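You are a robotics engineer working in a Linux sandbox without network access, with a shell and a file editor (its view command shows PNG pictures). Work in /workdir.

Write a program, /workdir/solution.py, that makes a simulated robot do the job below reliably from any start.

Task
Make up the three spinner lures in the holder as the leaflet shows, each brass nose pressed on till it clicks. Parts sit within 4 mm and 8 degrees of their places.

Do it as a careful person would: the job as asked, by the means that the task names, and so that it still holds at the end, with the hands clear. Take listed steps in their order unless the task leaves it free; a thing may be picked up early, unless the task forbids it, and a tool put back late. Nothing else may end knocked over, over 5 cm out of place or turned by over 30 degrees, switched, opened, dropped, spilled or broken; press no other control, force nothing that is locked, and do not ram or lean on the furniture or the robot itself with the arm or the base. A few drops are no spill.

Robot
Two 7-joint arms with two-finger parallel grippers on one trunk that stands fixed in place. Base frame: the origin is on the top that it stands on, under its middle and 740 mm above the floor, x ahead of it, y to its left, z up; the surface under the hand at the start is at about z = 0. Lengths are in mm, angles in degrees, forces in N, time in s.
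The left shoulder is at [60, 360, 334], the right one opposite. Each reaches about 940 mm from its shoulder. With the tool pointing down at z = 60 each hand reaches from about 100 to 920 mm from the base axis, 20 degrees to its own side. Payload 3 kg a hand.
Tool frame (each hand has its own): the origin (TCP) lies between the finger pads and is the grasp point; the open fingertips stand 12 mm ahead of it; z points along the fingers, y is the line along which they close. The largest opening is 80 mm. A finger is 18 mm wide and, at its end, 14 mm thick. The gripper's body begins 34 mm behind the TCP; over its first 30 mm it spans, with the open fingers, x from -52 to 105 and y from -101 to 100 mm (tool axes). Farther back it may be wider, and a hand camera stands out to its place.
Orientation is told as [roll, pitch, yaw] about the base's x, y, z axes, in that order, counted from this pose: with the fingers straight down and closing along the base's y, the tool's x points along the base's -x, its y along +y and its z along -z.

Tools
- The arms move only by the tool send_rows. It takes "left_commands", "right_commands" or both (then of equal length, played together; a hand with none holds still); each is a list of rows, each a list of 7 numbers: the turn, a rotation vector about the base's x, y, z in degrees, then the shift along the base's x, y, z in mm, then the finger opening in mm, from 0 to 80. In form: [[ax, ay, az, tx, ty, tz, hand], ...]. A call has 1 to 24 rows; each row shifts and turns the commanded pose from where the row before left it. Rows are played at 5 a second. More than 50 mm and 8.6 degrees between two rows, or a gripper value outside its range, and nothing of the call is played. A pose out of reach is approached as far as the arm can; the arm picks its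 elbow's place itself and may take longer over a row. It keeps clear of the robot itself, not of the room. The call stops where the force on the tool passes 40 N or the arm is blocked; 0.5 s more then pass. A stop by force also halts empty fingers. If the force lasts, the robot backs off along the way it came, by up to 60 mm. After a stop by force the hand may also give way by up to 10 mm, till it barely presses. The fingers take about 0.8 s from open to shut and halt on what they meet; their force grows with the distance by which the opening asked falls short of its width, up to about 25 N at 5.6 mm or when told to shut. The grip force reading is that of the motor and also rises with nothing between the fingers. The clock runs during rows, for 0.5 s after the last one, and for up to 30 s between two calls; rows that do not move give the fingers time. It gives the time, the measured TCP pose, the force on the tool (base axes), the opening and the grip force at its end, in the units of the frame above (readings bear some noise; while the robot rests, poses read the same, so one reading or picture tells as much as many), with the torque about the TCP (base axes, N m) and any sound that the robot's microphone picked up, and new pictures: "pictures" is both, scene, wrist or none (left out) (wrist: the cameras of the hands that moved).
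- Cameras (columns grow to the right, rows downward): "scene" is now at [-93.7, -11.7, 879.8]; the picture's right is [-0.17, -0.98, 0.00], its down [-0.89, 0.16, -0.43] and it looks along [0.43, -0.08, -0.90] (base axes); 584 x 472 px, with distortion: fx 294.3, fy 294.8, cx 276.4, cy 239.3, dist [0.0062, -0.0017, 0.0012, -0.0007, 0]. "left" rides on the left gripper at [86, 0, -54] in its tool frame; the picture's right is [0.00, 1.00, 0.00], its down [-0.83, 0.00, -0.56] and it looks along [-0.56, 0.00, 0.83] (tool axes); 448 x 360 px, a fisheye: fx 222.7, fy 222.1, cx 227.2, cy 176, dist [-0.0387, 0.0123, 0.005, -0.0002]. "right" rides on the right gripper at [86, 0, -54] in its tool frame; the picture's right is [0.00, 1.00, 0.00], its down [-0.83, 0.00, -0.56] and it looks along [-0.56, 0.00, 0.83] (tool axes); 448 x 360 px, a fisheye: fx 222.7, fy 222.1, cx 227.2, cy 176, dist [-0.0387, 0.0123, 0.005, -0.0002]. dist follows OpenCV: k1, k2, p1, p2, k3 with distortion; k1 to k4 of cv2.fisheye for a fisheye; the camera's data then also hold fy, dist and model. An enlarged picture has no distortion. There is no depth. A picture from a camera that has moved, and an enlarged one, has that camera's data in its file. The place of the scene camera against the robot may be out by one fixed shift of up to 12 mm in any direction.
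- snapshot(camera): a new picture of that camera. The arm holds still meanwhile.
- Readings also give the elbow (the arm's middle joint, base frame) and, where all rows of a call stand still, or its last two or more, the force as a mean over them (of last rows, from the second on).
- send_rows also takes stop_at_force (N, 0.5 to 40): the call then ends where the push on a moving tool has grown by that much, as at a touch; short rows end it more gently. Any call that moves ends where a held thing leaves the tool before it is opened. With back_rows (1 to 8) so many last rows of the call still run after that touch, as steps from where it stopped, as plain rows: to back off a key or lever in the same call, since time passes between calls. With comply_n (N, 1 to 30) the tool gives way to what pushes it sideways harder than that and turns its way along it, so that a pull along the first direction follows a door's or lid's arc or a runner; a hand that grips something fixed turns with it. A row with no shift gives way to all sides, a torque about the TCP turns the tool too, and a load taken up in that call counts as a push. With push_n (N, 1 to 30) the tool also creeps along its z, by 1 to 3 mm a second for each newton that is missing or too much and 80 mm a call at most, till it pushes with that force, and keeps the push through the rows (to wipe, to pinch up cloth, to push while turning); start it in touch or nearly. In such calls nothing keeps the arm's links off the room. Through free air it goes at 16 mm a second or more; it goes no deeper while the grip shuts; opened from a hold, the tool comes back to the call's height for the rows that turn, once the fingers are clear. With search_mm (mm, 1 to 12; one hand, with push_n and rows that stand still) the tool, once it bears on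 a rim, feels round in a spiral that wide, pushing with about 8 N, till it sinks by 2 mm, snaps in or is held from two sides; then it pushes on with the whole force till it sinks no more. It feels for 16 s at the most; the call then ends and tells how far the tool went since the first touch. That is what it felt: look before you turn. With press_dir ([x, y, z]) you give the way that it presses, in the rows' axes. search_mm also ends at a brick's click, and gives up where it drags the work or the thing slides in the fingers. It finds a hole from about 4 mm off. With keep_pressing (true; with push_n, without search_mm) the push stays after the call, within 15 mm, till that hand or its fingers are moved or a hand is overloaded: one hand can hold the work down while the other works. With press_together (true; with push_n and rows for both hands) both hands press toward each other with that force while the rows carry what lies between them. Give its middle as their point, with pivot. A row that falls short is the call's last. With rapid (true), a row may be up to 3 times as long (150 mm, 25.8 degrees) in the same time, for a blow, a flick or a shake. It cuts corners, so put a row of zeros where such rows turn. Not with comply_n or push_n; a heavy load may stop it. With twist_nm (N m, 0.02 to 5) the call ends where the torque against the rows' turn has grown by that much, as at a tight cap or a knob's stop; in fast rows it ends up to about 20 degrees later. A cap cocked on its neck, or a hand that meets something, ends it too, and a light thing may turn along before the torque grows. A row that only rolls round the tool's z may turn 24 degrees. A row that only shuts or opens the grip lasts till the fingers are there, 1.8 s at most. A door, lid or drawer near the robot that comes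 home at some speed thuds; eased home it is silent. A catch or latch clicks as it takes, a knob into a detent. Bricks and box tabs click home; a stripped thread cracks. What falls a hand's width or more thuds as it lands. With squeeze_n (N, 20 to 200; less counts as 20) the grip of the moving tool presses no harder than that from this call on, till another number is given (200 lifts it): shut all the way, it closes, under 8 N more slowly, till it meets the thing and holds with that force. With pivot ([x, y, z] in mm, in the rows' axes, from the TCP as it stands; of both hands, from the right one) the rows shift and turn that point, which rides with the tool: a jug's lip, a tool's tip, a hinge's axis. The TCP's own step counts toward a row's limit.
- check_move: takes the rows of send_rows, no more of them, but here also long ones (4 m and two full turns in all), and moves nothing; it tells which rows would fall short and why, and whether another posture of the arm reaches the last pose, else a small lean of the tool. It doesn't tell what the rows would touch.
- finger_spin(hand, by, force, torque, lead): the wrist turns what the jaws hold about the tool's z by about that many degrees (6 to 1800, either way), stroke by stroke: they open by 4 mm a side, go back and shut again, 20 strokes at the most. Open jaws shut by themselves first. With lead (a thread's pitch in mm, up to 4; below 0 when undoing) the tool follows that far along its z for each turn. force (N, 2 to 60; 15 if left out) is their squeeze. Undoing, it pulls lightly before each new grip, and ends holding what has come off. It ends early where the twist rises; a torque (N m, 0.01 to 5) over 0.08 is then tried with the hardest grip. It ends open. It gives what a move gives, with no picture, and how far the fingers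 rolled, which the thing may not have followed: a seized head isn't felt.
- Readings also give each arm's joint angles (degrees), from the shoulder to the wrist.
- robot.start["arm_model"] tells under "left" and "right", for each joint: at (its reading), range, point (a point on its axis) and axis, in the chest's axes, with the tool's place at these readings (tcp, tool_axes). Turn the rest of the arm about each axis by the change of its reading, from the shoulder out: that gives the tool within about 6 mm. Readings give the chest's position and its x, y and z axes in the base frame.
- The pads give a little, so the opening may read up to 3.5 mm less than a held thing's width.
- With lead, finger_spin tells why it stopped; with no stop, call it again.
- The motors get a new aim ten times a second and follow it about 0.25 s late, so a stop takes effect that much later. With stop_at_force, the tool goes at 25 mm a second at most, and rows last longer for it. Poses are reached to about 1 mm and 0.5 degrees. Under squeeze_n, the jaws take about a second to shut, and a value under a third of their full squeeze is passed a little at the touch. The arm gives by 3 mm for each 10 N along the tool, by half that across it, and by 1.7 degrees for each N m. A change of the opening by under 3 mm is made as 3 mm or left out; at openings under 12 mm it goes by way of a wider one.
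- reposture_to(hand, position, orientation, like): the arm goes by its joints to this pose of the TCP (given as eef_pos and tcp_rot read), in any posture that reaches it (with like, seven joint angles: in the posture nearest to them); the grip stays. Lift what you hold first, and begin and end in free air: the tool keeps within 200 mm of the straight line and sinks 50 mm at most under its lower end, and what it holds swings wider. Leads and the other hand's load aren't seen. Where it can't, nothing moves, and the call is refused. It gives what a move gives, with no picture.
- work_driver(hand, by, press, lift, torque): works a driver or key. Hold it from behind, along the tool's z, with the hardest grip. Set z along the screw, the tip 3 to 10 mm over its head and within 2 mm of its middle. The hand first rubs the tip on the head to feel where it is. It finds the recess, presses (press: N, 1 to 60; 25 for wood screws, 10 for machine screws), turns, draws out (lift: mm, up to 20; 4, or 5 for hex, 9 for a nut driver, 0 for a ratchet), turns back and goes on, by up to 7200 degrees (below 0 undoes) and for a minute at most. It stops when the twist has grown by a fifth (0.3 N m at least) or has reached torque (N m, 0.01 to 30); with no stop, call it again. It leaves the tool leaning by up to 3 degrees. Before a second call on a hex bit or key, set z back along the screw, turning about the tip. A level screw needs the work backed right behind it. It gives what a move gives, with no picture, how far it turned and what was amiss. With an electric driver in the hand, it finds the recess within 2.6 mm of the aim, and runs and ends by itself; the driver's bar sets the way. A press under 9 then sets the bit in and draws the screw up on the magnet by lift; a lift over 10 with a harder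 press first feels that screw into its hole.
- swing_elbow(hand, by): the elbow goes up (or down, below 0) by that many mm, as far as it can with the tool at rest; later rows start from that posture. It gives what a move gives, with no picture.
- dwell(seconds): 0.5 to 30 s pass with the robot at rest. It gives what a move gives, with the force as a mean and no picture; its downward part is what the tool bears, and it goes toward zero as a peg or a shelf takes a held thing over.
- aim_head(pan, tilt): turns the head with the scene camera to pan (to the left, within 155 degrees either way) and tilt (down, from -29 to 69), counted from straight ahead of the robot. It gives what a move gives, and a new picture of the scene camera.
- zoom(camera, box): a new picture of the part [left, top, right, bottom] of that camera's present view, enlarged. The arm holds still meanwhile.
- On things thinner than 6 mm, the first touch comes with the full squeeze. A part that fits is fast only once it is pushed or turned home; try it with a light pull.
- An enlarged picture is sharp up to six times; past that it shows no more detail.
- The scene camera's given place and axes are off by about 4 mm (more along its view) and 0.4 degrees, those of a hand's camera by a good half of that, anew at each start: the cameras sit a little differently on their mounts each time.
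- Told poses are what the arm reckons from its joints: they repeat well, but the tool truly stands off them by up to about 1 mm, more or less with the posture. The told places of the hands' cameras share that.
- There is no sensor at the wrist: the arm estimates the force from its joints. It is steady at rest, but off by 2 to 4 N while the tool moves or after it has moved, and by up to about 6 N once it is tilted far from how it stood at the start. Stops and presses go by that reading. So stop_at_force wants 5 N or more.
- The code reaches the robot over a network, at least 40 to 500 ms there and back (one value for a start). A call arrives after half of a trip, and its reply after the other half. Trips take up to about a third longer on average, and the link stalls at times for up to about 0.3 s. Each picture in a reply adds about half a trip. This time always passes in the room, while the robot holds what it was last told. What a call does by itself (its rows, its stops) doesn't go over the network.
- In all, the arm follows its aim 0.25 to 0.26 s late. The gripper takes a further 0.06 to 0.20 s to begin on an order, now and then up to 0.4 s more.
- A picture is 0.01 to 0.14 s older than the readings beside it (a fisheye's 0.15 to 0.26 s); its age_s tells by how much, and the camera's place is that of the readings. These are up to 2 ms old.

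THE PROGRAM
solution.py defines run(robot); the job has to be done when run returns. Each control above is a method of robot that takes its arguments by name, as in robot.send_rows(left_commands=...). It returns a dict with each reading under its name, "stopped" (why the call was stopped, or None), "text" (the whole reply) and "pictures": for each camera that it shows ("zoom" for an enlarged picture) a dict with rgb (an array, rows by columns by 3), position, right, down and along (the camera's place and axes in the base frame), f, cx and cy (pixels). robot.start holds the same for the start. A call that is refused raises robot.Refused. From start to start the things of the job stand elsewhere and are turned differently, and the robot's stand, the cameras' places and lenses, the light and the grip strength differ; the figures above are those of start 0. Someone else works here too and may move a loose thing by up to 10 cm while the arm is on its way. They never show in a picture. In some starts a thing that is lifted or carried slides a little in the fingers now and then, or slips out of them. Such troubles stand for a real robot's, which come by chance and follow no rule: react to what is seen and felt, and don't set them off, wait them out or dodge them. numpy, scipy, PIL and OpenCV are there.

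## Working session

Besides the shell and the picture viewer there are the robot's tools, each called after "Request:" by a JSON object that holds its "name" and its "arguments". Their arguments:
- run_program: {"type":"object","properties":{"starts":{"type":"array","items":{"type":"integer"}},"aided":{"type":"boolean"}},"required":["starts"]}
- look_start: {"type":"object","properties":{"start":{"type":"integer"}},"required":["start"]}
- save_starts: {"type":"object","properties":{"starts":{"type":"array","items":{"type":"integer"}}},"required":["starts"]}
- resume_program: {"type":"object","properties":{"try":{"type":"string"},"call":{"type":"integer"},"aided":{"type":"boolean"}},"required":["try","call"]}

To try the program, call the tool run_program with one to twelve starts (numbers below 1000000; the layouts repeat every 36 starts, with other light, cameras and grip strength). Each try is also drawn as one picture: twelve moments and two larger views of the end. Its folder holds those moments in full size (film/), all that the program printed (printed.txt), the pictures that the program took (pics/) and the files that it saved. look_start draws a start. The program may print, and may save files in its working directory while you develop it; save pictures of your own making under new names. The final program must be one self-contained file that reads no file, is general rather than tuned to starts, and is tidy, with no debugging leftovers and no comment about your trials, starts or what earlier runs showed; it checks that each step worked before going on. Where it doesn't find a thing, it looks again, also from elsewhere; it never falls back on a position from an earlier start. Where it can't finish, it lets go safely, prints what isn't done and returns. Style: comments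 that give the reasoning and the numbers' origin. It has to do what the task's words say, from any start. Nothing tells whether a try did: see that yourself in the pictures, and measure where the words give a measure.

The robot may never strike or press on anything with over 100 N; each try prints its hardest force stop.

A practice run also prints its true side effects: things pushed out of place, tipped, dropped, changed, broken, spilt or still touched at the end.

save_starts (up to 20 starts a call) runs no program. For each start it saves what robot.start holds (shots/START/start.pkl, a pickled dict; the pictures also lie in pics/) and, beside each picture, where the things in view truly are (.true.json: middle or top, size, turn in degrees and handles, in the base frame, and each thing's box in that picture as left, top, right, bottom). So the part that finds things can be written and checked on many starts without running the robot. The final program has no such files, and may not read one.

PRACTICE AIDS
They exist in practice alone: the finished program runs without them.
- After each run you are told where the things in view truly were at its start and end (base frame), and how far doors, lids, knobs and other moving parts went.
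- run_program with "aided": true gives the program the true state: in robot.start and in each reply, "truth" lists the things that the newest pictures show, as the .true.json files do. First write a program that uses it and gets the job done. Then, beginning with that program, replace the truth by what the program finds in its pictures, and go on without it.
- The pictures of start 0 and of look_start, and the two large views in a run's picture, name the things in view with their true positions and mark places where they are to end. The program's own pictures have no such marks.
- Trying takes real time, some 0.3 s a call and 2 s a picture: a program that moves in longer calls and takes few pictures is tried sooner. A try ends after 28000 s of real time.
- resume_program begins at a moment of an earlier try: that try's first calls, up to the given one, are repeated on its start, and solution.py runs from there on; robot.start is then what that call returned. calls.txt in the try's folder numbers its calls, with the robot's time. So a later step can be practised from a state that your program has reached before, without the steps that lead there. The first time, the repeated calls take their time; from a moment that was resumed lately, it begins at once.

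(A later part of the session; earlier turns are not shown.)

```bash
cd /workdir; ls; wc -l src/*; cat mk.sh; cat src/a_head.py src/b_geom.py src/c_room.py
```

```text
an1.py
an2.py
cam.py
dev
ex
ik_a.py
mk.sh
mont.py
pics
runs
shots
solution.py
src
st2.py
start0
stat1.py
tl.py
tl2.py
v
    36 src/a_head.py
    93 src/b_geom.py
   111 src/c_room.py
   296 src/d_arm.py
   231 src/e_fit.py
    65 src/f_things.py
   213 src/g_bench.py
   141 src/h_know.py
   338 src/i_scout.py
   325 src/j_plan.py
   544 src/k_job.py
  2393 total
#!/bin/sh
cd /workdir; cat src/*.py "$@" > solution.py; python -m pyflakes solution.py 2>/dev/null; python -c "import ast;ast.parse(open('/workdir/solution.py').read())"
"""Make up the three spinner lures in the holder, as the leaflet shows.

The head camera maps the bench. The hand cameras, set right on the holder's holes, then measure
each part by fitting its outline in two views. Every grip is planned against the map, for whichever
arm reaches it better, and every step is checked by feel, sight or sound before the next begins.

Lengths are in mm, angles in degrees, forces in N; places are in the robot's base frame.
"""
import heapq
import itertools
from contextlib import suppress
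from dataclasses import dataclass, field, replace
from functools import cached_property
from typing import NamedTuple

import cv2
import numpy as np
from scipy.ndimage import map_coordinates
from scipy.optimize import least_squares, linear_sum_assignment
from scipy.spatial.transform import Rotation

UP = np.array([0.0, 0.0, 1.0])


class Setback(Exception):
    """A step did not work out. The caller looks again and tries anew."""


class Slipped(Setback):
    """A part has left the fingers."""


class Hopeless(Setback):
    """Trying once more is unlikely to help."""


# ---------------------------------------------------------------------------------------------
# Geometry and pictures
# ---------------------------------------------------------------------------------------------

FINGERS_DOWN = np.diag([-1.0, 1.0, -1.0])  # the tool's axes at roll = pitch = yaw = 0


def unit(v):
    return v / np.maximum(np.linalg.norm(v, axis=-1, keepdims=True), 1e-9)


def heading(yaw):
    return np.array([np.cos(np.radians(yaw)), np.sin(np.radians(yaw)), 0.0])


def yaw_of(v):
    return np.degrees(np.arctan2(v[1], v[0]))


def level_distance(a, b):
    return np.hypot(a[0] - b[0], a[1] - b[1])


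def at_height(place, z):
    return np.array([place[0], place[1], z], float)


def turn(rotation_vector):
    return cv2.Rodrigues(np.radians(np.array(rotation_vector, float)))[0]


def turn_between(old, new):
    """The rotation vector that takes the old axes to the new ones."""
    rotation = new @ np.swapaxes(old, -1, -2)
    skew = (rotation - np.swapaxes(rotation, -1, -2))[..., [2, 0, 1], [1, 2, 0]]
    angle = np.arctan2(np.linalg.norm(skew, axis=-1), np.einsum("...ii", rotation) - 1)
    return unit(skew) * np.degrees(angle)[..., None]


def tool_axes(yaw, tilt=0.0):
    """Fingers closing level. A tilt above 0 leans the hand toward `yaw` and raises its camera."""
    return turn(yaw * UP) @ turn([0.0, tilt, 0.0]) @ FINGERS_DOWN


class Picture:
    """A picture with its camera's place (`eye`) and axes (columns: right, down, along)."""

    def __init__(self, data):
        self.rgb = np.ascontiguousarray(data["rgb"])
        self.eye = np.array(data["position"], float)
        self.axes = np.array([data["right"], data["down"], data["along"]], float).T
        self.focal = np.array([data["f"], data.get("fy", data["f"])], float)
        self.centre = np.array([data["cx"], data["cy"]], float)
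        self.fisheye = data.get("model") == "fisheye"
        self.edge_maps = {}

    def corrected(self, error):
        """The same picture from a camera shifted by error[:3] and turned by error[3:] (own axes)."""
        other = object.__new__(Picture)
        other.__dict__.update(self.__dict__)
        other.eye = self.eye + self.axes @ error[:3]
        other.axes = self.axes @ turn(error[3:])
        return other

    def project(self, points):
        """Pixels of the points. All measuring is done in enlarged pictures, which have no
        distortion; whole ones only serve to aim these, so their few pixels of it are left out."""
        local = (points - self.eye) @ self.axes
        if self.fisheye:
            off_axis = np.linalg.norm(local[..., :2], axis=-1, keepdims=True)
            return self.centre + self.focal * unit(local[..., :2]) * np.arctan2(off_axis, local[..., 2:])
        return self.centre + self.focal * local[..., :2] / np.maximum(local[..., 2:], 1e-6)

    def pixels_per_mm(self, place):
        return self.focal[0] / ((place - self.eye) @ self.axes[:, 2])

    def sample(self, points):
        """Colours at a 2-D array of points, and which of these lie in the picture."""
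        pixels = self.project(points).astype(np.float32)
        size = np.array(self.rgb.shape[1::-1])
        inside = ((pixels >= 1) & (pixels <= size - 2)).all(axis=-1)
        return cv2.remap(self.rgb, pixels[..., 0], pixels[..., 1], cv2.INTER_LINEAR), inside

    def box_round(self, place, reach):
        """The box to enlarge so as to see all that lies within `reach` of the place."""
        corners = self.project(place + reach * np.vstack([self.axes.T[:2], -self.axes.T[:2]]))
        size = np.array(self.rgb.shape[1::-1], float) - 1
        # Past six times an enlargement shows no more detail.
        half = np.clip(np.ptp(corners, axis=0).max() / 2, size.max() / 14, size.min() / 2)
        middle = np.clip(self.project(place), half, size - half)
        return [float(v) for v in (*(middle - half), *(middle + half))]


# ---------------------------------------------------------------------------------------------
# What the hands must keep clear of
# ---------------------------------------------------------------------------------------------

ROOMY = 15.0  # more clearance than this is no better
TIGHT = 1.5   # less than this counts as a collision


class Obstacle(NamedTuple):
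    """An upright prism on a rectangle, grown all round by `rounding`."""
    x: float
    y: float
    cos: float
    sin: float
    half_length: float
    half_width: float
    top: float
    rounding: float
    bottom: float

    def grown(self, wider, taller):
        return self._replace(rounding=self.rounding + wider, top=self.top + taller)

    def holds(self, points, margin=0):
        return (beside(self, points) < margin) & (points[..., 2] > self.bottom) & (points[..., 2] < self.top)


def block(place, yaw, length, width, top, rounding=0, bottom=0):
    return Obstacle(*map(float, (*place[:2], *heading(yaw)[:2], length / 2, width / 2, top, rounding, bottom)))


def post(place, radius, top):
    return block(place, 0, 0, 0, top, radius)


def beside(obstacle, points):
    """Level distance of the points from an obstacle's outline, below 0 inside it."""
    x, y, cos, sin, half_length, half_width, _, rounding, _ = obstacle
    dx, dy = points[..., 0] - x, points[..., 1] - y
    along, across = np.abs(dx * cos + dy * sin) - half_length, np.abs(dy * cos - dx * sin) - half_width
    outside = np.hypot(np.maximum(along, 0), np.maximum(across, 0))
    return outside + np.minimum(np.maximum(along, across), 0) - rounding


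def clearance(obstacles, points, radii):
    """Least level gap between each set of balls (sets, balls, 3) and the obstacles.

    Heights are known far better than outlines, so whatever a ball passes over by more than the
    arm's 1.2 mm of error does not count. What it passes under does, so that a pose that is clear
    can always be reached and left straight up and down.
    """
    if len(points) == 0:
        return np.zeros(0)
    radii = np.broadcast_to(radii, points.shape[1])
    underside = points[..., 2] - radii - 1.2
    lowest = underside.min(axis=1)
    gaps = np.where(lowest < 0, -ROOMY, ROOMY)
    middles = points[:, ::7].mean(axis=1)
    spreads = (level_distance(points.T, middles.T[:, None]).T + radii).max(axis=1)
    for obstacle in obstacles:
        near = np.flatnonzero((gaps >= 0) & (lowest < obstacle.top) & (beside(obstacle, middles) < spreads + gaps))
        if len(near):
            sets, balls = np.nonzero(underside[near] < obstacle.top)
            found = beside(obstacle, points[near[sets], balls]) - radii[balls]
            gaps[near] = np.minimum(gaps[near], np.minimum.reduceat(found, np.searchsorted(sets, range(len(near)))))
    return gaps


def covered_by(obstacles, place):
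    """A test for points near the place that the obstacles hide from a camera."""
    near = [obstacle for obstacle in obstacles if beside(obstacle, place) < 130]

    def hidden(points, eye):
        rays = points[:, None] + np.arange(1.5, 110, 3)[:, None] * unit(eye - points)[:, None]
        blocked = np.zeros(len(points), bool)
        for obstacle in near:
            blocked |= obstacle.holds(rays).any(axis=1)
        return blocked

    return hidden


def box_skin(x, y, z, spacing, radius):
    """Balls (x, y, z, radius) on the faces of a box."""
    ticks = [np.linspace(low, high, int(np.ceil(abs(high - low) / spacing)) + 1) for low, high in (x, y, z)]
    grid = np.stack(np.meshgrid(*ticks), axis=-1).reshape(-1, 3)
    on_face = ((grid == [x[0], y[0], z[0]]) | (grid == [x[1], y[1], z[1]])).any(axis=1)
    return np.c_[grid[on_face], np.full(on_face.sum(), radius)]


# The hand in the tool frame, from its data sheet and pictures of it. A finger is given from its
# pad's face outward: the tip, and the shank that flares toward the palm.
FINGER = np.vstack([box_skin((-9, 9), (0, 14), (-6, 12), 4.5, 0), box_skin((-10, 10), (4, 20), (-16, -7), 7, 1),
                    box_skin((-10, 10), (6, 27), (-34, -17), 9, 2)])
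HAND = np.vstack([box_skin((-32, 32), (-101, 101), (-46, -34), 11, 4),      # palm
                  box_skin((-52, 32), (-101, 101), (-100, -46), 18, 4),     # its back, with the camera's clamp
                  box_skin((32, 96), (-45, 45), (-60, -47), 13, 4),         # camera
                  box_skin((32, 112), (-45, 45), (-100, -64), 18, 4),
                  [(0, 0, -z, 52) for z in range(130, 260, 30)]])           # flange and last joint


def hand_balls(places, axes, openings, load=()):
    """The balls of the hand and its `load` at each of several tool poses, and their radii."""
    balls = np.vstack([FINGER, FINGER * [1, -1, 1, 1], HAND, *load]).astype(np.float32)
    points = np.float32(places)[:, None] + balls[:, :3] @ np.swapaxes(np.float32(axes), 1, 2)
    outward = (np.reshape(openings, (-1, 1)) / 2 * axes[:, :, 1])[:, None]
    points[:, :len(FINGER)] += outward
    points[:, len(FINGER):2 * len(FINGER)] -= outward
    return points, balls[:, 3]
```

```bash
cd /workdir; cat src/d_arm.py
```

```text
# ---------------------------------------------------------------------------------------------
# The arms
# ---------------------------------------------------------------------------------------------

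# The most that each joint turns in one call. Short stretches pin the robot's own path to the checked one.
STRIDE = np.array([35, 30, 40, 35, 70, 60, 110])


class Kinematics:
    """An arm's joints, from the robot's own model. All methods work on many postures at once."""

    def __init__(self, start, side):
        model = start["arm_model"][side]
        chest, origin = np.array(start["chest axes"]).T, np.array(start["chest position"])
        self.at, self.limits = np.array(model["at"]), np.array(model["range"])
        self.points = np.array(model["point"]) @ chest.T + origin
        self.axes = unit(np.array(model["axis"]) @ chest.T)
        self.tcp = chest @ model["tcp"] + origin
        self.tool = chest @ np.array(model["tool_axes"]).T
        self.crosses = [np.cross(np.eye(3), axis) for axis in self.axes]

    def forward(self, postures):
        """Tool places and axes, and a point on each joint's axis with that axis."""
        rotation, shift = np.tile(np.eye(3), (len(postures), 1, 1)), np.zeros((len(postures), 3))
        points, axes = [], []
        for point, axis, cross, angle in zip(self.points, self.axes, self.crosses, np.radians(postures - self.at).T):
            points.append(rotation @ point + shift)
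            axes.append(rotation @ axis)
            angle = angle[:, None, None]
            rotation = rotation @ (np.eye(3) + np.sin(angle) * cross + (1 - np.cos(angle)) * (cross @ cross))
            shift = points[-1] - rotation @ point
        return rotation @ self.tcp + shift, rotation @ self.tool, np.stack(points, 1), np.stack(axes, 1)

    def margins(self, postures):
        return np.minimum(postures - self.limits[:, 0], self.limits[:, 1] - postures)

    def refine(self, places, axes, postures):
        """Postures for the tool poses, from first guesses, and their strain (inf: out of reach).

        Damped least squares. The spare freedom keeps the joints off their limits and the elbow
        upright, for there the robot's own solver follows straight rows without swinging it.
        """
        postures, lever, steps = np.array(postures, float), 300.0, 28
        for step in range(steps):
            place, tool, points, joint_axes = self.forward(postures)
            error = np.c_[places - place, lever * np.radians(turn_between(tool, axes))]
            miss = np.linalg.norm(error, axis=1)
            error *= (130 / np.maximum(miss, 130))[:, None]
            jacobian = np.concatenate([np.cross(joint_axes, place[:, None] - points), lever * joint_axes], axis=2)
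            inverse = jacobian @ np.linalg.inv(np.swapaxes(jacobian, 1, 2) @ jacobian + 25 * np.eye(6))
            ease = 0.4 * np.sign(self.limits.mean(axis=1) - postures) * np.maximum(20 - self.margins(postures), 0)
            ease[:, 2:4] = postures[:, 2:4] * [-0.2, 0]
            ease *= step < steps - 5
            error -= np.radians(np.einsum("nj,njk->nk", ease, jacobian))
            postures += np.degrees(np.einsum("njk,nk->nj", inverse, error)) + ease
            postures = np.clip(postures, *self.limits.T)
        margins = self.margins(postures)
        strain = np.maximum(20 - margins, 0).sum(axis=1) + np.abs(postures) @ [0, 0, 0.3, 0, 0.04, 0, 0]
        # Straight rows need reach to spare. The elbow is stretched at 27 degrees, and 55 leave 20 mm;
        # the wrist is stretched at 0.
        strain += np.maximum(75 - postures[:, 3], 0) + np.maximum(20 - postures[:, 5], 0)
        strain += 40 * (postures[:, 0] > 110)  # the way past the mast is long
        sound = (margins.min(axis=1) > 4) & (np.abs(postures[:, 2]) < 45) & (postures[:, 3] > 55) & (postures[:, 5] > 10)
        return postures, np.where((miss < 0.5) & sound, strain, np.inf)

    def solve(self, places, axes):
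        """The least strained posture for each tool pose, and its strain."""
        places, axes, rolls = np.asarray(places), np.asarray(axes), (-160, -45, 70)
        guesses = np.repeat([[[0.0, 15, 0, 120, 0, 45, roll]] for roll in rolls], len(places), axis=1)
        guesses[..., 0] = self.axes[0, 2] * yaw_of((places - self.points[0]).T)
        postures, strain = self.refine(np.vstack([places] * len(rolls)), np.vstack([axes] * len(rolls)),
                                       guesses.reshape(-1, 7))
        best = strain.reshape(len(rolls), -1).argmin(axis=0) * len(places) + np.arange(len(places))
        return postures[best], strain[best]

    def link_balls(self, postures):
        """Balls for the wrist and the outer half of the forearm, and their radii."""
        _, _, points, axes = self.forward(postures)
        elbow, wrist, pitch_axis = points[:, 3], points[:, 5], axes[:, 5]
        balls = [wrist + 35 * pitch_axis, wrist - 35 * pitch_axis, 0.75 * wrist + 0.25 * elbow, (wrist + elbow) / 2]
        return np.stack(balls, axis=1).astype(np.float32), np.full(len(balls), 70, np.float32)


@dataclass(eq=False)
class Pose:
    """A tool pose for an arm. `posture` holds the tool `rise` above it."""
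    arm: "Arm"
    place: np.ndarray
    axes: np.ndarray
    rise: float
    posture: np.ndarray
    room: float  # the hand's clearance
    cost: float

    @property
    def price(self):
        """The cost, and more where a posture much like this one has gone wrong before."""
        return self.cost + self.surcharge(self.arm.shunned)

    def surcharge(self, postures):
        return sum(80 * np.exp(-np.sum((self.posture - other) ** 2) / 25 ** 2) for other in postures)

    def shun(self):
        self.arm.shunned.append(self.posture)


class Arm:
    """One arm with its hand and camera. It follows the commanded pose, as rows are relative to it."""

    def __init__(self, robot, side, home, hub):
        """`home` is the posture it is parked in, `hub` a place where the hand is free to turn."""
        self.robot, self.side, self.home, self.hub = robot, side, np.array(home, float), hub
        self.joints = Kinematics(robot.start, side)
        self.base, self.home_place = self.joints.points[0], self.joints.forward(self.home[None])[0][0]
        self.heard, self.trail = [], []
        self.shunned, self.fruitless = [], []  # postures that went wrong, and those from which nothing was seen
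        self.read(robot.start)
        self.aim, self.aim_axes, self.opening = self.place, self.axes, min(self.gap, 80.0)
        data = robot.start["pictures"].get(side) or robot.snapshot(camera=side)["pictures"][side]
        self.camera = Picture(data)
        self.mount = self.axes.T @ (self.camera.eye - self.place), self.axes.T @ self.camera.axes
        self.camera_error = np.zeros(6)

    def read(self, reply):
        side = self.side
        self.place = np.array(reply[f"{side}_eef_pos"], float)
        self.axes = Rotation.from_euler("xyz", reply[f"{side}_tcp_rot"], degrees=True).as_matrix() @ FINGERS_DOWN
        self.posture = np.array(reply[f"{side}_joint angles"], float)
        self.force = np.array(reply[f"{side}_contact_force"], float)
        self.gap = reply[f"{side}_finger_gap"]
        self.stopped = reply.get("stopped")
        if reply.get("heard"):
            self.heard.append(str(reply["heard"]))

    def halt(self):
        """After a stop the robot takes the measured pose for the commanded one."""
        self.aim, self.aim_axes = self.place, self.axes
        if "left the tool" in (self.stopped or ""):
            raise Slipped("the part has slipped from the fingers")

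    def rows(self, rows, **options):
        self.read(self.robot.send_rows(**{f"{self.side}_commands": np.asarray(rows, float).tolist()}, **options))

    def move(self, place, axes=None, step=30.0, touch=None, loaded=False):
        """Go straight to a pose and let the arm settle. False if a touch of `touch` N came first.

        A `loaded` arm is pressing on something, so it is not expected to arrive.
        """
        place, axes = np.array(place, float), self.aim_axes if axes is None else axes
        shift, rotation = place - self.aim, turn_between(self.aim_axes, axes)
        count = int(max(np.linalg.norm(shift) / step, np.linalg.norm(rotation) / 8)) + 1
        rows = [[*rotation / count, *shift / count, self.opening]] * count + [[0] * 6 + [self.opening]] * 2
        for first in range(0, len(rows), 24):
            self.rows(rows[first:first + 24], **({"stop_at_force": touch} if touch else {}))
            if self.stopped:
                self.halt()
                if touch and "force" in self.stopped:
                    return False
                raise Setback(f"the {self.side} arm {self.stopped}")
        self.aim, self.aim_axes = place, axes
        astray = np.linalg.norm(self.place - place) > 3 or np.linalg.norm(turn_between(self.axes, axes)) > 2.5
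        if astray and not loaded:
            self.halt()
            raise Setback(f"the {self.side} arm fell short")
        return True

    def trim(self, place):
        """Take up the half millimetre by which friction in the joints leaves the tool off its aim."""
        for _ in range(2):
            if level_distance(self.place, place) > 0.25 or abs(self.place[2] - place[2]) > 0.5:
                self.move(self.aim + place - self.place)

    def set_fingers(self, opening):
        self.opening = float(min(opening, 80))
        self.rows([[0] * 6 + [self.opening]] * 3)

    def rate(self, obstacles, places, axes, opening, rise=0.0, shifts=((0, 0, 0),)):
        """A Pose for each of the tool poses, to be come down on from `rise` above it.

        The cost grows with strain and tightness. It is inf where the arm cannot go, or the hand is
        not clear at each of the `shifts`, which are given in its own axes.
        """
        places, axes = np.reshape(places, (-1, 3)), np.reshape(axes, (-1, 3, 3))
        opening, rise = np.broadcast_to(opening, len(places)), np.broadcast_to(rise, len(places))
        postures, cost = np.zeros((len(places), 7)), np.full(len(places), np.inf)
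        room = np.full(len(places), ROOMY)
        for shift in shifts:
            free = room >= TIGHT
            balls = hand_balls((places + axes @ shift)[free], axes[free], opening[free])
            room[free] = np.minimum(room[free], clearance(obstacles, *balls))
        free = room >= TIGHT
        if free.any():
            low, strain = self.joints.solve(places[free], axes[free])
            postures[free], strain_above = self.joints.refine((places + np.outer(rise, UP))[free], axes[free], low)
            links, radii = self.joints.link_balls(low)
            least = np.minimum(room[free], clearance(obstacles, links, radii))
            # The robot may refuse to bring its wrist within some 230 of the other arm's shoulder.
            crowding = np.maximum(235 - level_distance(links.T, self.base * [1, -1, 1]).min(axis=0), 0)
            strain = np.maximum(strain, strain_above) + 1.5 * crowding
            cost[free] = np.where(least >= TIGHT, strain + 100 / np.maximum(least, TIGHT), np.inf)
        return [Pose(self, *values) for values in zip(places, axes, rise, postures, room, cost)]

    def stopovers(self, ends):
        """Postures to go by between two: above each end, on to the hub, drawn up high, and the way it came."""
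        places, axes, _, _ = self.joints.forward(ends)
        raised = [places + lift * UP for lift in (50, 130, 230)]
        targets = raised + [raised[1] + share * (self.hub - raised[1]) for share in (0.2, 0.5, 1)]
        postures, strain = self.joints.refine(np.vstack(targets), *(np.concatenate([v] * len(targets)) for v in (axes, ends)))
        drawn_up = [np.array([end[0], -15, 0, 115, 0, 80, end[6]]) for end in ends]
        # The mast stands at 100 to 120 degrees of the first joint. The hand gets past it only high above its base.
        past_mast = [np.array([*joints, end[6]]) for end in ends if end[0] > 100
                     for joints in ([60, -35, 0, 75, 0, 135], [155, -35, 0, 75, 0, 135], [155, -35, 0, 145, 0, 70],
                                    [155, -15, 0, 150, *end[4:6]], [155, *end[1:6]])]
        return [*postures[np.isfinite(strain)], *drawn_up, *past_mast, *self.trail]

    def route(self, obstacles, goal, load, barred):
        """The shortest clear way to a posture by the stopovers (A*), as a list of postures."""
        def balls(postures):
            hand = hand_balls(*self.joints.forward(postures)[:2], self.gap, load)
            return [np.concatenate(pair, axis=axis) for pair, axis in zip(zip(hand, self.joints.link_balls(postures)), (1, 0))]

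        def length(a, b):
            return np.linalg.norm((b - a) / STRIDE)

        # Keep 8 mm over and beside everything, or what the ends of the way leave of that.
        ends, things = np.array([self.posture, goal]), []
        at_ends = balls(ends)
        for thing in [*obstacles, post(self.base, 2000, 0)]:
            room = clearance([thing.grown(0, 8)], *at_ends).min()
            things.append(thing.grown(7, 8) if room >= 8 else thing.grown(min(clearance([thing], *at_ends).min(), 8) - 1, 0))

        def clear(a, b):
            return (not any(length(a, c) + length(b, d) < 0.3 for c, d in barred)
                    and clearance(things, *balls(np.linspace(a, b, int(np.abs(b - a).max() / 2) + 4))).min() >= 0)

        stops, queue, reached = [*ends, *self.stopovers(ends)], [(0, 0, [0])], set()
        while queue:
            _, gone, path = heapq.heappop(queue)
            if path[-1] in reached or len(path) > 1 and not clear(stops[path[-2]], stops[path[-1]]):
                continue
            if path[-1] == 1:
                return [stops[index] for index in path]
            reached.add(path[-1])
            for index, stop in enumerate(stops):
                further = gone + length(stops[path[-1]], stop) + 0.5
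                heapq.heappush(queue, (further + length(stop, goal), further, path + [index]))
        raise Setback(f"no clear way for the {self.side} arm")

    def travel(self, obstacles, goal, load=()):
        """Go by the joints to the posture `goal`, over or round the obstacles.

        `load` holds balls (x, y, z, radius) in the tool frame that stand for a carried thing.
        """
        barred = []  # stretches that the robot has refused, as it keeps clear of itself
        for _ in range(3):
            route = self.route(obstacles, goal, load, barred)
            try:
                for a, b in zip(route, route[1:]):
                    for posture in np.linspace(a, b, int(np.ceil((np.abs(b - a) / STRIDE).max())) + 1)[1:]:
                        self.reposture(posture)
                return
            except self.robot.Refused:
                barred += [(a, b), (self.posture, b)]
        raise Setback(f"the {self.side} arm refuses the way")

    def reposture(self, posture):
        (place,), (axes,), _, _ = self.joints.forward(posture[None])
        angles = Rotation.from_matrix(axes @ FINGERS_DOWN).as_euler("xyz", degrees=True)
        self.read(self.robot.reposture_to(hand=self.side, position=place.tolist(), orientation=angles.tolist(),
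                                          like=posture.tolist()))
        if self.stopped or np.linalg.norm(self.place - place) > 3:
            self.halt()
            raise Setback(f"the {self.side} arm {self.stopped or 'fell short'}")
        self.aim, self.aim_axes, self.trail = place, axes, [*self.trail[-5:], posture]

    def look(self, place, reach):
        """An enlarged picture of what lies within `reach` of the place.

        The camera's place is reckoned from the tool's, so that eye and hand share their error. The
        place told with a picture wanders against the tool by up to 3 mm from posture to posture.
        """
        self.camera.eye, self.camera.axes = self.place + self.axes @ self.mount[0], self.axes @ self.mount[1]
        reply = self.robot.zoom(camera=self.side, box=self.camera.corrected(self.camera_error).box_round(place, reach))
        picture = Picture(reply["pictures"]["zoom"])
        picture.eye, picture.axes = self.camera.eye, self.camera.axes
        return picture.corrected(self.camera_error)

    def look_twice(self, place, reach, spread, aside=0):
        """Two such pictures, from `spread` to either side of the present pose, or of one `aside` from the camera."""
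        middle, pictures = self.aim + aside * np.cross(self.aim_axes[:, 1], UP), []
        for side in (-spread, spread):
            self.move(middle + side * self.aim_axes[:, 1])
            pictures.append(self.look(place, reach))
        return pictures
```

```bash
cd /workdir; cat src/j_plan.py
```

```text
# ---------------------------------------------------------------------------------------------
# Planning grips
# ---------------------------------------------------------------------------------------------

YAWS = np.arange(0, 360, 15.0)
LIFT = 40.0   # a grip is come down on from this high: enough to draw a body from the rack
HOVER = 12.0  # a part's height over the wire or the hole while both are measured
FACET = 5.2   # a nose rolls by this much at a time, and drops back from less
AGAIN = 100   # the cost of having to handle a part once more

# Pads that reach over a part's core meet its sides at less than 25 degrees, and do not squirt it out.
CORES = {BODY: lathed(*((z, 2.8 * (z < 40)) for z in range(8, 88, 10))),
         NOSE: lathed((2, 2.6), (12, 2.6)), PROPELLER: lathed((1, 2.2), (9, 2.2)),
         BIG_BEAD: lathed((2.5, 3.2), (11.5, 3.2)), SMALL_BEAD: lathed((1.7, 2.6), (9.3, 2.6))}


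@dataclass(eq=False)
class Grip:
    held: Fit     # the part in the tool frame
    tilt: float
    opening: float
    width: float  # of the part between the pads
    cost: float
    pose: Pose = None  # in which the part is taken

    @property
    def load(self):
        return [np.c_[self.held.points, np.full(len(self.held.points), 2.0)]]

    @property
    def release(self):
        """The opening to let go with. A narrower one may leave the part wedged between the pads."""
        return max(self.opening, self.width + 12)

    def tool_pose(self, part):
        axes = part.axes @ self.held.axes.T
        return part.place - axes @ self.held.place, axes

    def taking(self, part):
        return self.opening, *self.tool_pose(part), LIFT, self.cost

    @cached_property
    def likeness(self):
        """Equal for grips that hold the part alike, whichever side they come from."""
        held = self.held
        spin = np.abs(held.axes[1, :2]) * (held.shape in (PROPELLER, NOSE))
        return self.release, *np.round(np.r_[held.place / 20, held.axes[:, 2], spin], 1)


def finger_reach(tilt):
    """Height of the TCP at which the fingers' lowest corner is 1.5 above the ground."""
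    return 1.5 + 12 * np.cos(np.radians(tilt)) + 9 * abs(np.sin(np.radians(tilt)))


def stands(part):
    return part.tilt < (20 if part.shape is BODY else 1)


def ready(part):
    """Whether a part can be threaded from where it is. A body is long enough to be turned up in the air."""
    return stands(part) or part.shape is BODY


def holds(part, rough):
    """Ways to take a part: (point between the pads, yaw of the hand, width, cost).

    For threading it is held by its sides alone. If `rough`, any pinch will do that shifts it.
    """
    def closing(point, direction, width, cost):
        return [(point, yaw_of(direction) + side, width, cost) for side in (90, -90)]

    shape, bore = part.shape, part.axes[:, 2]
    if not (rough or ready(part)):
        return []
    if shape is PROPELLER:
        # By the hub's sides, its ends or the blades' tips, whichever lie about level.
        ways = [way for k, width, cost in ((1, 10.8, 0), (2, 10, 15), (0, 42.6, 35))[:3 if rough else 1]
                if abs(part.axes[2, k]) < 0.6 for way in closing(part.middle, part.axes[:, k], width, cost)]
    else:
        # A lying nose is taken near its shoulder, so that its foot stands out beyond the fingers.
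        height, width = {BODY: (68, 2.1), NOSE: (7 if stands(part) else 11.5, 12.7), BIG_BEAD: (7, 15.6), SMALL_BEAD: (5.5, 12.8)}[shape]
        point, length = part.place + height * bore, shape.points[:, 2].max()
        if part.tilt < 1:
            return [(point, yaw, width, 0) for yaw in YAWS]
        ways = closing(point, np.cross(UP, bore), width, 0)
        if rough and shape is BODY:
            for height, width in ((10, 13.8), (25, 13.8), (54, 2.1), (80, 2.1)):
                ways += closing(part.place + height * bore, np.cross(UP, bore), width, 10)
        elif rough and abs(bore[2]) < 0.45:
            ways += closing(part.place + length / 2 * bore, bore, length, 15)
    if rough and shape is not BODY:
        # Taken askew, a part turns square to the pads or stays caught between its corners.
        for yaw in yaw_of(part.axes[:, 0] if shape is PROPELLER else bore) + YAWS:
            width = 2 * np.abs((part.points - part.middle) @ heading(yaw + 90)).max()
            ways.append((part.middle, yaw, width, 50 + 0.6 * width))
    return ways


def grips(part, rough, tilts=None, play=6, shift=0, rise=0, only=None):
    """The grips on a part for threading it or, if `rough`, for shifting it.

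    `play` is left beside the part; the fingers are moved by `shift` along their pads and up by
    `rise`. `only` picks some out by their numbers.
    """
    ground, found = max(part.points[:, 2].min(), 0), []
    if tilts is None:
        tilts = (-30, -24, -12, 0, 12, 24, 36, 45, 50) if rough else (-24, -12, 0, 12, 24) if stands(part) else (45, 50)
    ways = list(itertools.product(holds(part, rough), tilts))
    for (point, yaw, width, cost), tilt in ways if only is None else [ways[k] for k in only]:
        z = max(point[2], ground + finger_reach(tilt))
        # The pads' lowest corner is to stay under a part that lies low.
        back = max(12 * np.sin(np.radians(tilt)) - 9 * np.cos(np.radians(tilt)), 0) * (z > point[2])
        held = part.seen_from(at_height(point, z + rise) + (back + shift) * heading(yaw), tool_axes(yaw, tilt))
        # How far the pads, 18 wide and ending 12 ahead of the TCP, reach over the part's core.
        x, _, z = (held.place + CORES[part.shape] @ held.axes.T).T
        depth = np.minimum(9 - np.abs(x), 12 - z).max()
        cost += 0.3 * abs(tilt) + 3 * (6 - play) + 1.5 * abs(shift) + 2 * rise + 8 * max(4 - depth, 0)
        found.append(Grip(held, tilt, max(width + 2 * play, 13), width, cost if depth > 0.9 else np.inf))
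    return found


def rated(arm, obstacles, moves):
    """A Pose for each (opening, place, axes, rise, extra cost). Equal poses are rated once."""
    if not moves:
        return []
    openings, places, axes, rises, extras = map(np.array, zip(*moves))
    keys = np.round(np.c_[openings, places, 30 * axes.reshape(-1, 9), rises] + 0.123)
    _, first, same = np.unique(keys, axis=0, return_index=True, return_inverse=True)
    poses = arm.rate(obstacles, places[first], axes[first], openings[first], rises[first])
    return [replace(poses[k], place=place, axes=own_axes, cost=poses[k].cost + extra)
            for k, place, own_axes, extra in zip(same.ravel(), places, axes, extras)]


def takings(arm, part, obstacles, rough, tilts=None):
    """The grips that the arm can take on the part where it is, best first."""
    # Where the usual grip is tight, narrower and shifted ones are tried; for shifting a part also
    # shallow ones that pass over the holder's lugs or its bolts.
    variants = [(6, 0, 0), (3, 0, 0), (3, 4, 0), (3, -4, 0)]
    variants += [(2, shift, rise) for rise in (0, 3.8, 6.3) for shift in (0, 3.5, -3.5, 7, -7)] if rough else []
    found, tight = [], range(len(grips(part, rough, tilts)))
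    for variant in variants:
        options = [(k, grip) for k, grip in zip(tight, grips(part, rough, tilts, *variant, only=tight)) if np.isfinite(grip.cost)]
        poses = rated(arm, obstacles, [grip.taking(part) for _, grip in options])
        found += [replace(grip, pose=pose) for (_, grip), pose in zip(options, poses) if np.isfinite(pose.cost)]
        tight = sorted(set(tight) - {k for (k, _), pose in zip(options, poses) if pose.room >= 4})
    if found:
        # Nothing else may lie between the fingers.
        shut = hand_balls(*map(np.array, zip(*((grip.pose.place, grip.pose.axes, min(grip.width, 11)) for grip in found))))
        found = itertools.compress(found, clearance(obstacles, *shut) > 0)
    return sorted(found, key=lambda grip: grip.pose.price)


def distinct(grips):
    """Of grips that hold the part alike, only the first."""
    return list({grip.likeness: grip for grip in list(grips)[::-1]}.values())


def threadings(arm, grips, lure, holder, obstacles):
    """The ways to let go of the part on the lure, as pairs of a grip and a pose."""
    chosen, moves = [], []
    for grip in distinct(grips):
        shape, seat = grip.held.shape, SEAT[grip.held.shape]
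        entry = HOLDER_TOP if shape is BODY else WIRE_TIP
        # The leaflet draws blades and eyes in line with the holder.
        for yaw in yaw_of(holder.axes[:, 0]) + np.array([0, 180]) if shape in (PROPELLER, NOSE) else YAWS:
            place, axes = grip.tool_pose(Fit(shape, at_height(lure.hole, seat), turn(yaw * UP)))
            # Beads and propellers slide down by themselves. The palm is 34 behind the TCP and has
            # to stay above the wire's tip.
            least = max(WIRE_TIP - 28 - place[2], 1)
            for drop in [0] if shape in (BODY, NOSE) else [least, least + 10]:
                chosen.append(grip)
                moves.append((grip.release, place + drop * UP, axes, entry + HOVER - seat - drop, drop))
    return [(grip, pose) for grip, pose in zip(chosen, rated(arm, obstacles, moves)) if np.isfinite(pose.cost)]


def landed(part, ground=0):
    """How a part comes to rest when let go. A body tips at 9 degrees, the others past 33."""
    if part.shape not in (NOSE, BODY) and part.tilt > 90:
        part = part.turned(180 * part.axes[:, 0])
    pitch = 0 if part.tilt < (3 if part.shape is BODY else 23) else 90
    part = part.turned((part.tilt - pitch) * unit(np.cross(part.axes[:, 2], UP)))
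    return replace(part, place=part.place + (ground - part.points[:, 2].min()) * UP)


def set_downs(grip):
    """Tilts at which the part can be put down: (tilt, the TCP's place from the spot at yaw 0, cost)."""
    held = grip.held
    bore = held.axes[:, 2] * (1 if held.shape in (NOSE, BODY) else -np.sign(held.axes[2, 2]))
    upright, options = np.degrees(np.arctan2(bore[0], -bore[2])), []
    # Past -30 the camera would meet the bench, past 50 the back of the hand.
    standing = {round(np.clip(upright, *span)) for span in ((-50 if held.shape is BODY else -30, 50), (-24, 45), (-12, 24))}
    # What cannot be stood up is laid down much as it lay.
    lying = {grip.tilt, grip.tilt - np.clip(grip.tilt, -24, 24)}
    for tilt in standing | lying:
        carried = held.carried(np.zeros(3), tool_axes(0, tilt))
        resting = 0.3 - carried.points[:, 2].min()
        drop = max(finger_reach(tilt) - resting, 0)
        if stands(landed(carried)):
            options.append((tilt, at_height(-carried.middle, resting + drop), 1.2 * abs(tilt - upright) + 3 * drop))
        elif tilt in lying:
            options.append((tilt, at_height(-carried.middle, resting + drop), AGAIN + 3 * drop))
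    return options


def least_set_down(grip):
    return min(cost for _, _, cost in set_downs(grip))


def roominess(obstacles, places):
    """For each place on the bench or a board: 1 if a hand can take a part there from any side, 0 in an obstacle."""
    def wanted(obstacle):
        # Tall things are in the way of the palm and the camera, low ones of the fingers alone.
        rise = obstacle.top - places[:, 2]
        return np.select([rise > 33, rise > 8, rise > 1], [145, 60, 35], np.nan)

    return np.fmin.reduce([np.ones(len(places))] + [beside(obstacle, places) / wanted(obstacle) for obstacle in obstacles])


@dataclass(eq=False)
class Shove:
    """A part that leaves no room for a grip is pushed out sideways, or rolled out from above."""
    pose: Pose          # into which the hand comes down
    stroke: np.ndarray  # the places where the hand begins and ends its stroke
    shift: np.ndarray   # of the part
    from_above: bool = False


def slides_freely(part, obstacles, path):
    """How far along a row of shifts a part gets. It may slide along what it touches, but not into it."""
    free = np.ones(len(path), bool)
    for thing in obstacles:
        points = part.points[(part.points[:, 2] < thing.top - 1) & (part.points[:, 2] > thing.bottom - 20)]
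        if len(points) and beside(thing, part.middle) < 120:
            gaps = beside(thing, points + path[:, None]).min(axis=1)
            free &= np.minimum.accumulate(gaps) >= min(gaps[0] - 1, 1)
    return free


def escapes(part, obstacles, obstacles_then, toward):
    """For each way that a part is free to slide: the shift that gains it the most room, and its cost."""
    ground, lengths = part.points[:, 2].min(), np.arange(0, 91, 6.0)
    for yaw in YAWS:
        shifts = np.outer(lengths, heading(yaw))
        costs = 120 * (1 - roominess(obstacles_then, at_height(part.middle, ground) + shifts))
        costs += 0.3 * lengths - 0.3 * shifts @ unit(at_height(toward - part.middle, 0))
        costs[(lengths < 24) | ~slides_freely(part, obstacles, shifts)] = np.inf
        if np.isfinite(costs.min()):
            yield shifts[costs.argmin()], costs.min()


def shoves(arm, part, obstacles, obstacles_then, paddle=None):
    """The arm's ways to push a part to where there will be more room, with their prices.

    It pushes with the side of its shut fingertips or, to reach in under something, with a body
    that it holds nearly level in the grip `paddle`.
    """
    # The tilts come with a cost, for a part soon slides off an edge that slopes.
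    if paddle:
        pusher = paddle.held.place + lathed((0, 4), *((z, 6.9) for z in np.arange(3.5, 40, 4))) @ paddle.held.axes.T
        tilts = [(90 + paddle.tilt - slope, 2 * slope) for slope in (7, 12, 17, 21) if slope >= 40 + paddle.tilt]
        shares = np.linspace(-0.7, 0.7, 15)
    else:
        pusher = box_skin((-9, 9), (-14, 14), (0, 12), 3, 0)[:, :3]
        tilts = [(tilt, 0.5 * abs(tilt)) for tilt in (-24, 0, 24, 45)]
        shares = (0, -0.35, 0.35, -0.6, 0.6, -0.8, 0.8)
    ground, moves, shifts = max(part.points[:, 2].min(), 0), [], []
    for (shift, cost), side, (tilt, more) in itertools.product(escapes(part, obstacles, obstacles_then, arm.hub), (90, -90), tilts):
        way, axes = unit(shift), tool_axes(yaw_of(shift) + side, tilt)
        across, points = np.cross(UP, way), pusher @ axes.T
        lowest = points[:, 2].min()
        edge = points[points[:, 2] < lowest + 7] @ across
        # The pusher passes 2 above the ground, and meets the part with its middle if there is room.
        meeting = at_height(part.middle, ground + 2 - lowest) + way * (((part.points - part.middle) @ way).min() - (points @ way).max())
        for share in shares:
            place = meeting - across * (edge.max() + edge.min() + share * np.ptp(edge)) / 2
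            moves.append((0, place, axes, LIFT, cost + more + 60 * share ** 2))
            shifts.append(shift)
    low = [thing for thing in obstacles if thing.bottom < ground + 30]
    strokes = []
    for pose, shift in sorted(zip(rated(arm, obstacles, moves), shifts), key=lambda pair: pair[0].price)[:300]:
        # Only the ends of the stroke have to be free from above, so it may begin further back or out.
        back, out = -unit(shift), np.cross(pose.axes[:, 1], UP)
        for run_up, inset in ((4, 0), (25, 0), (50, 0), (4, 45)) if np.isfinite(pose.cost) else ():
            turning = pose.place + run_up * back
            places = np.vstack([np.linspace(turning + inset * out, turning, 3), np.linspace(turning, pose.place + shift, 10)[1:]])
            points = places[:, None] + pusher @ pose.axes.T
            if min(clearance(low, points, 0).min(), clearance(obstacles, points[[0, -1]], 0).min() - 2.5) > 0.5:
                strokes.append((pose, shift, places))
                break
    stages = rated(arm, obstacles, [(0, place, pose.axes, LIFT, 0) for pose, _, places in strokes for place in places])
    return [(pose.price + 0.5 * max(stage.price for stage in stages[12 * k:12 * k + 12]), Shove(stages[12 * k], places[[2, -1]], shift))
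            for k, (pose, shift, places) in enumerate(strokes)]


def rolls(arm, part, obstacles):
    """The arm's ways to roll a lying part away from a wall under its shut fingertips, with their prices."""
    if part.shape is PROPELLER or part.tilt < (85 if part.shape is BODY else 45):
        return []
    bore = part.axes[:, 2]
    crown = at_height(part.place + (18 if part.shape is BODY else 6.5) * bore, part.points[:, 2].max())
    walls = [thing for thing in obstacles if thing.top > crown[2] - 3 > thing.bottom]
    moves, shifts = [], []
    for way in unit(np.cross(UP, bore)) * [[1], [-1]]:
        path = np.outer(np.arange(0, 3.1 * FACET, FACET / 4), way)
        path = path[slides_freely(part, obstacles, path)][::4]
        gains = np.min([beside(wall, part.middle + path) for wall in walls], axis=0)
        # The fingertips' end measures 18 by 28. The part falls behind under it by as much as it moves.
        for (side, half), aside in itertools.product(((0, 9), (90, 14), (180, 9), (270, 14)), (0, -5, 5)):
            for behind in np.arange(4.5, 2 * half - 3):
                last = min(int((behind + 1) / FACET), len(path) - 1)
                if gains[last] > gains[0] + 2:
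                    moves.append((0, crown + (half - behind) * way + aside * bore + 11 * UP, tool_axes(yaw_of(way) + side),
                                  LIFT, 35 + 80 / (gains[last] - gains[0]) + abs(aside)))
                    shifts.append(path[last])
    plans = sorted(zip(rated(arm, obstacles, moves), shifts), key=lambda plan: plan[0].price)[:40]
    ends = rated(arm, obstacles, [(0, pose.place + 2 * shift, pose.axes, LIFT, 0) for pose, shift in plans])
    return [(pose.price, Shove(pose, np.array([pose.place, end.place]), shift, from_above=True))
            for (pose, shift), end in zip(plans, ends) if np.isfinite(end.cost)]


def best(plans):
    """The cheapest of pairs of a price and a plan."""
    return min([(np.inf, None), *plans], key=lambda plan: plan[0])
```

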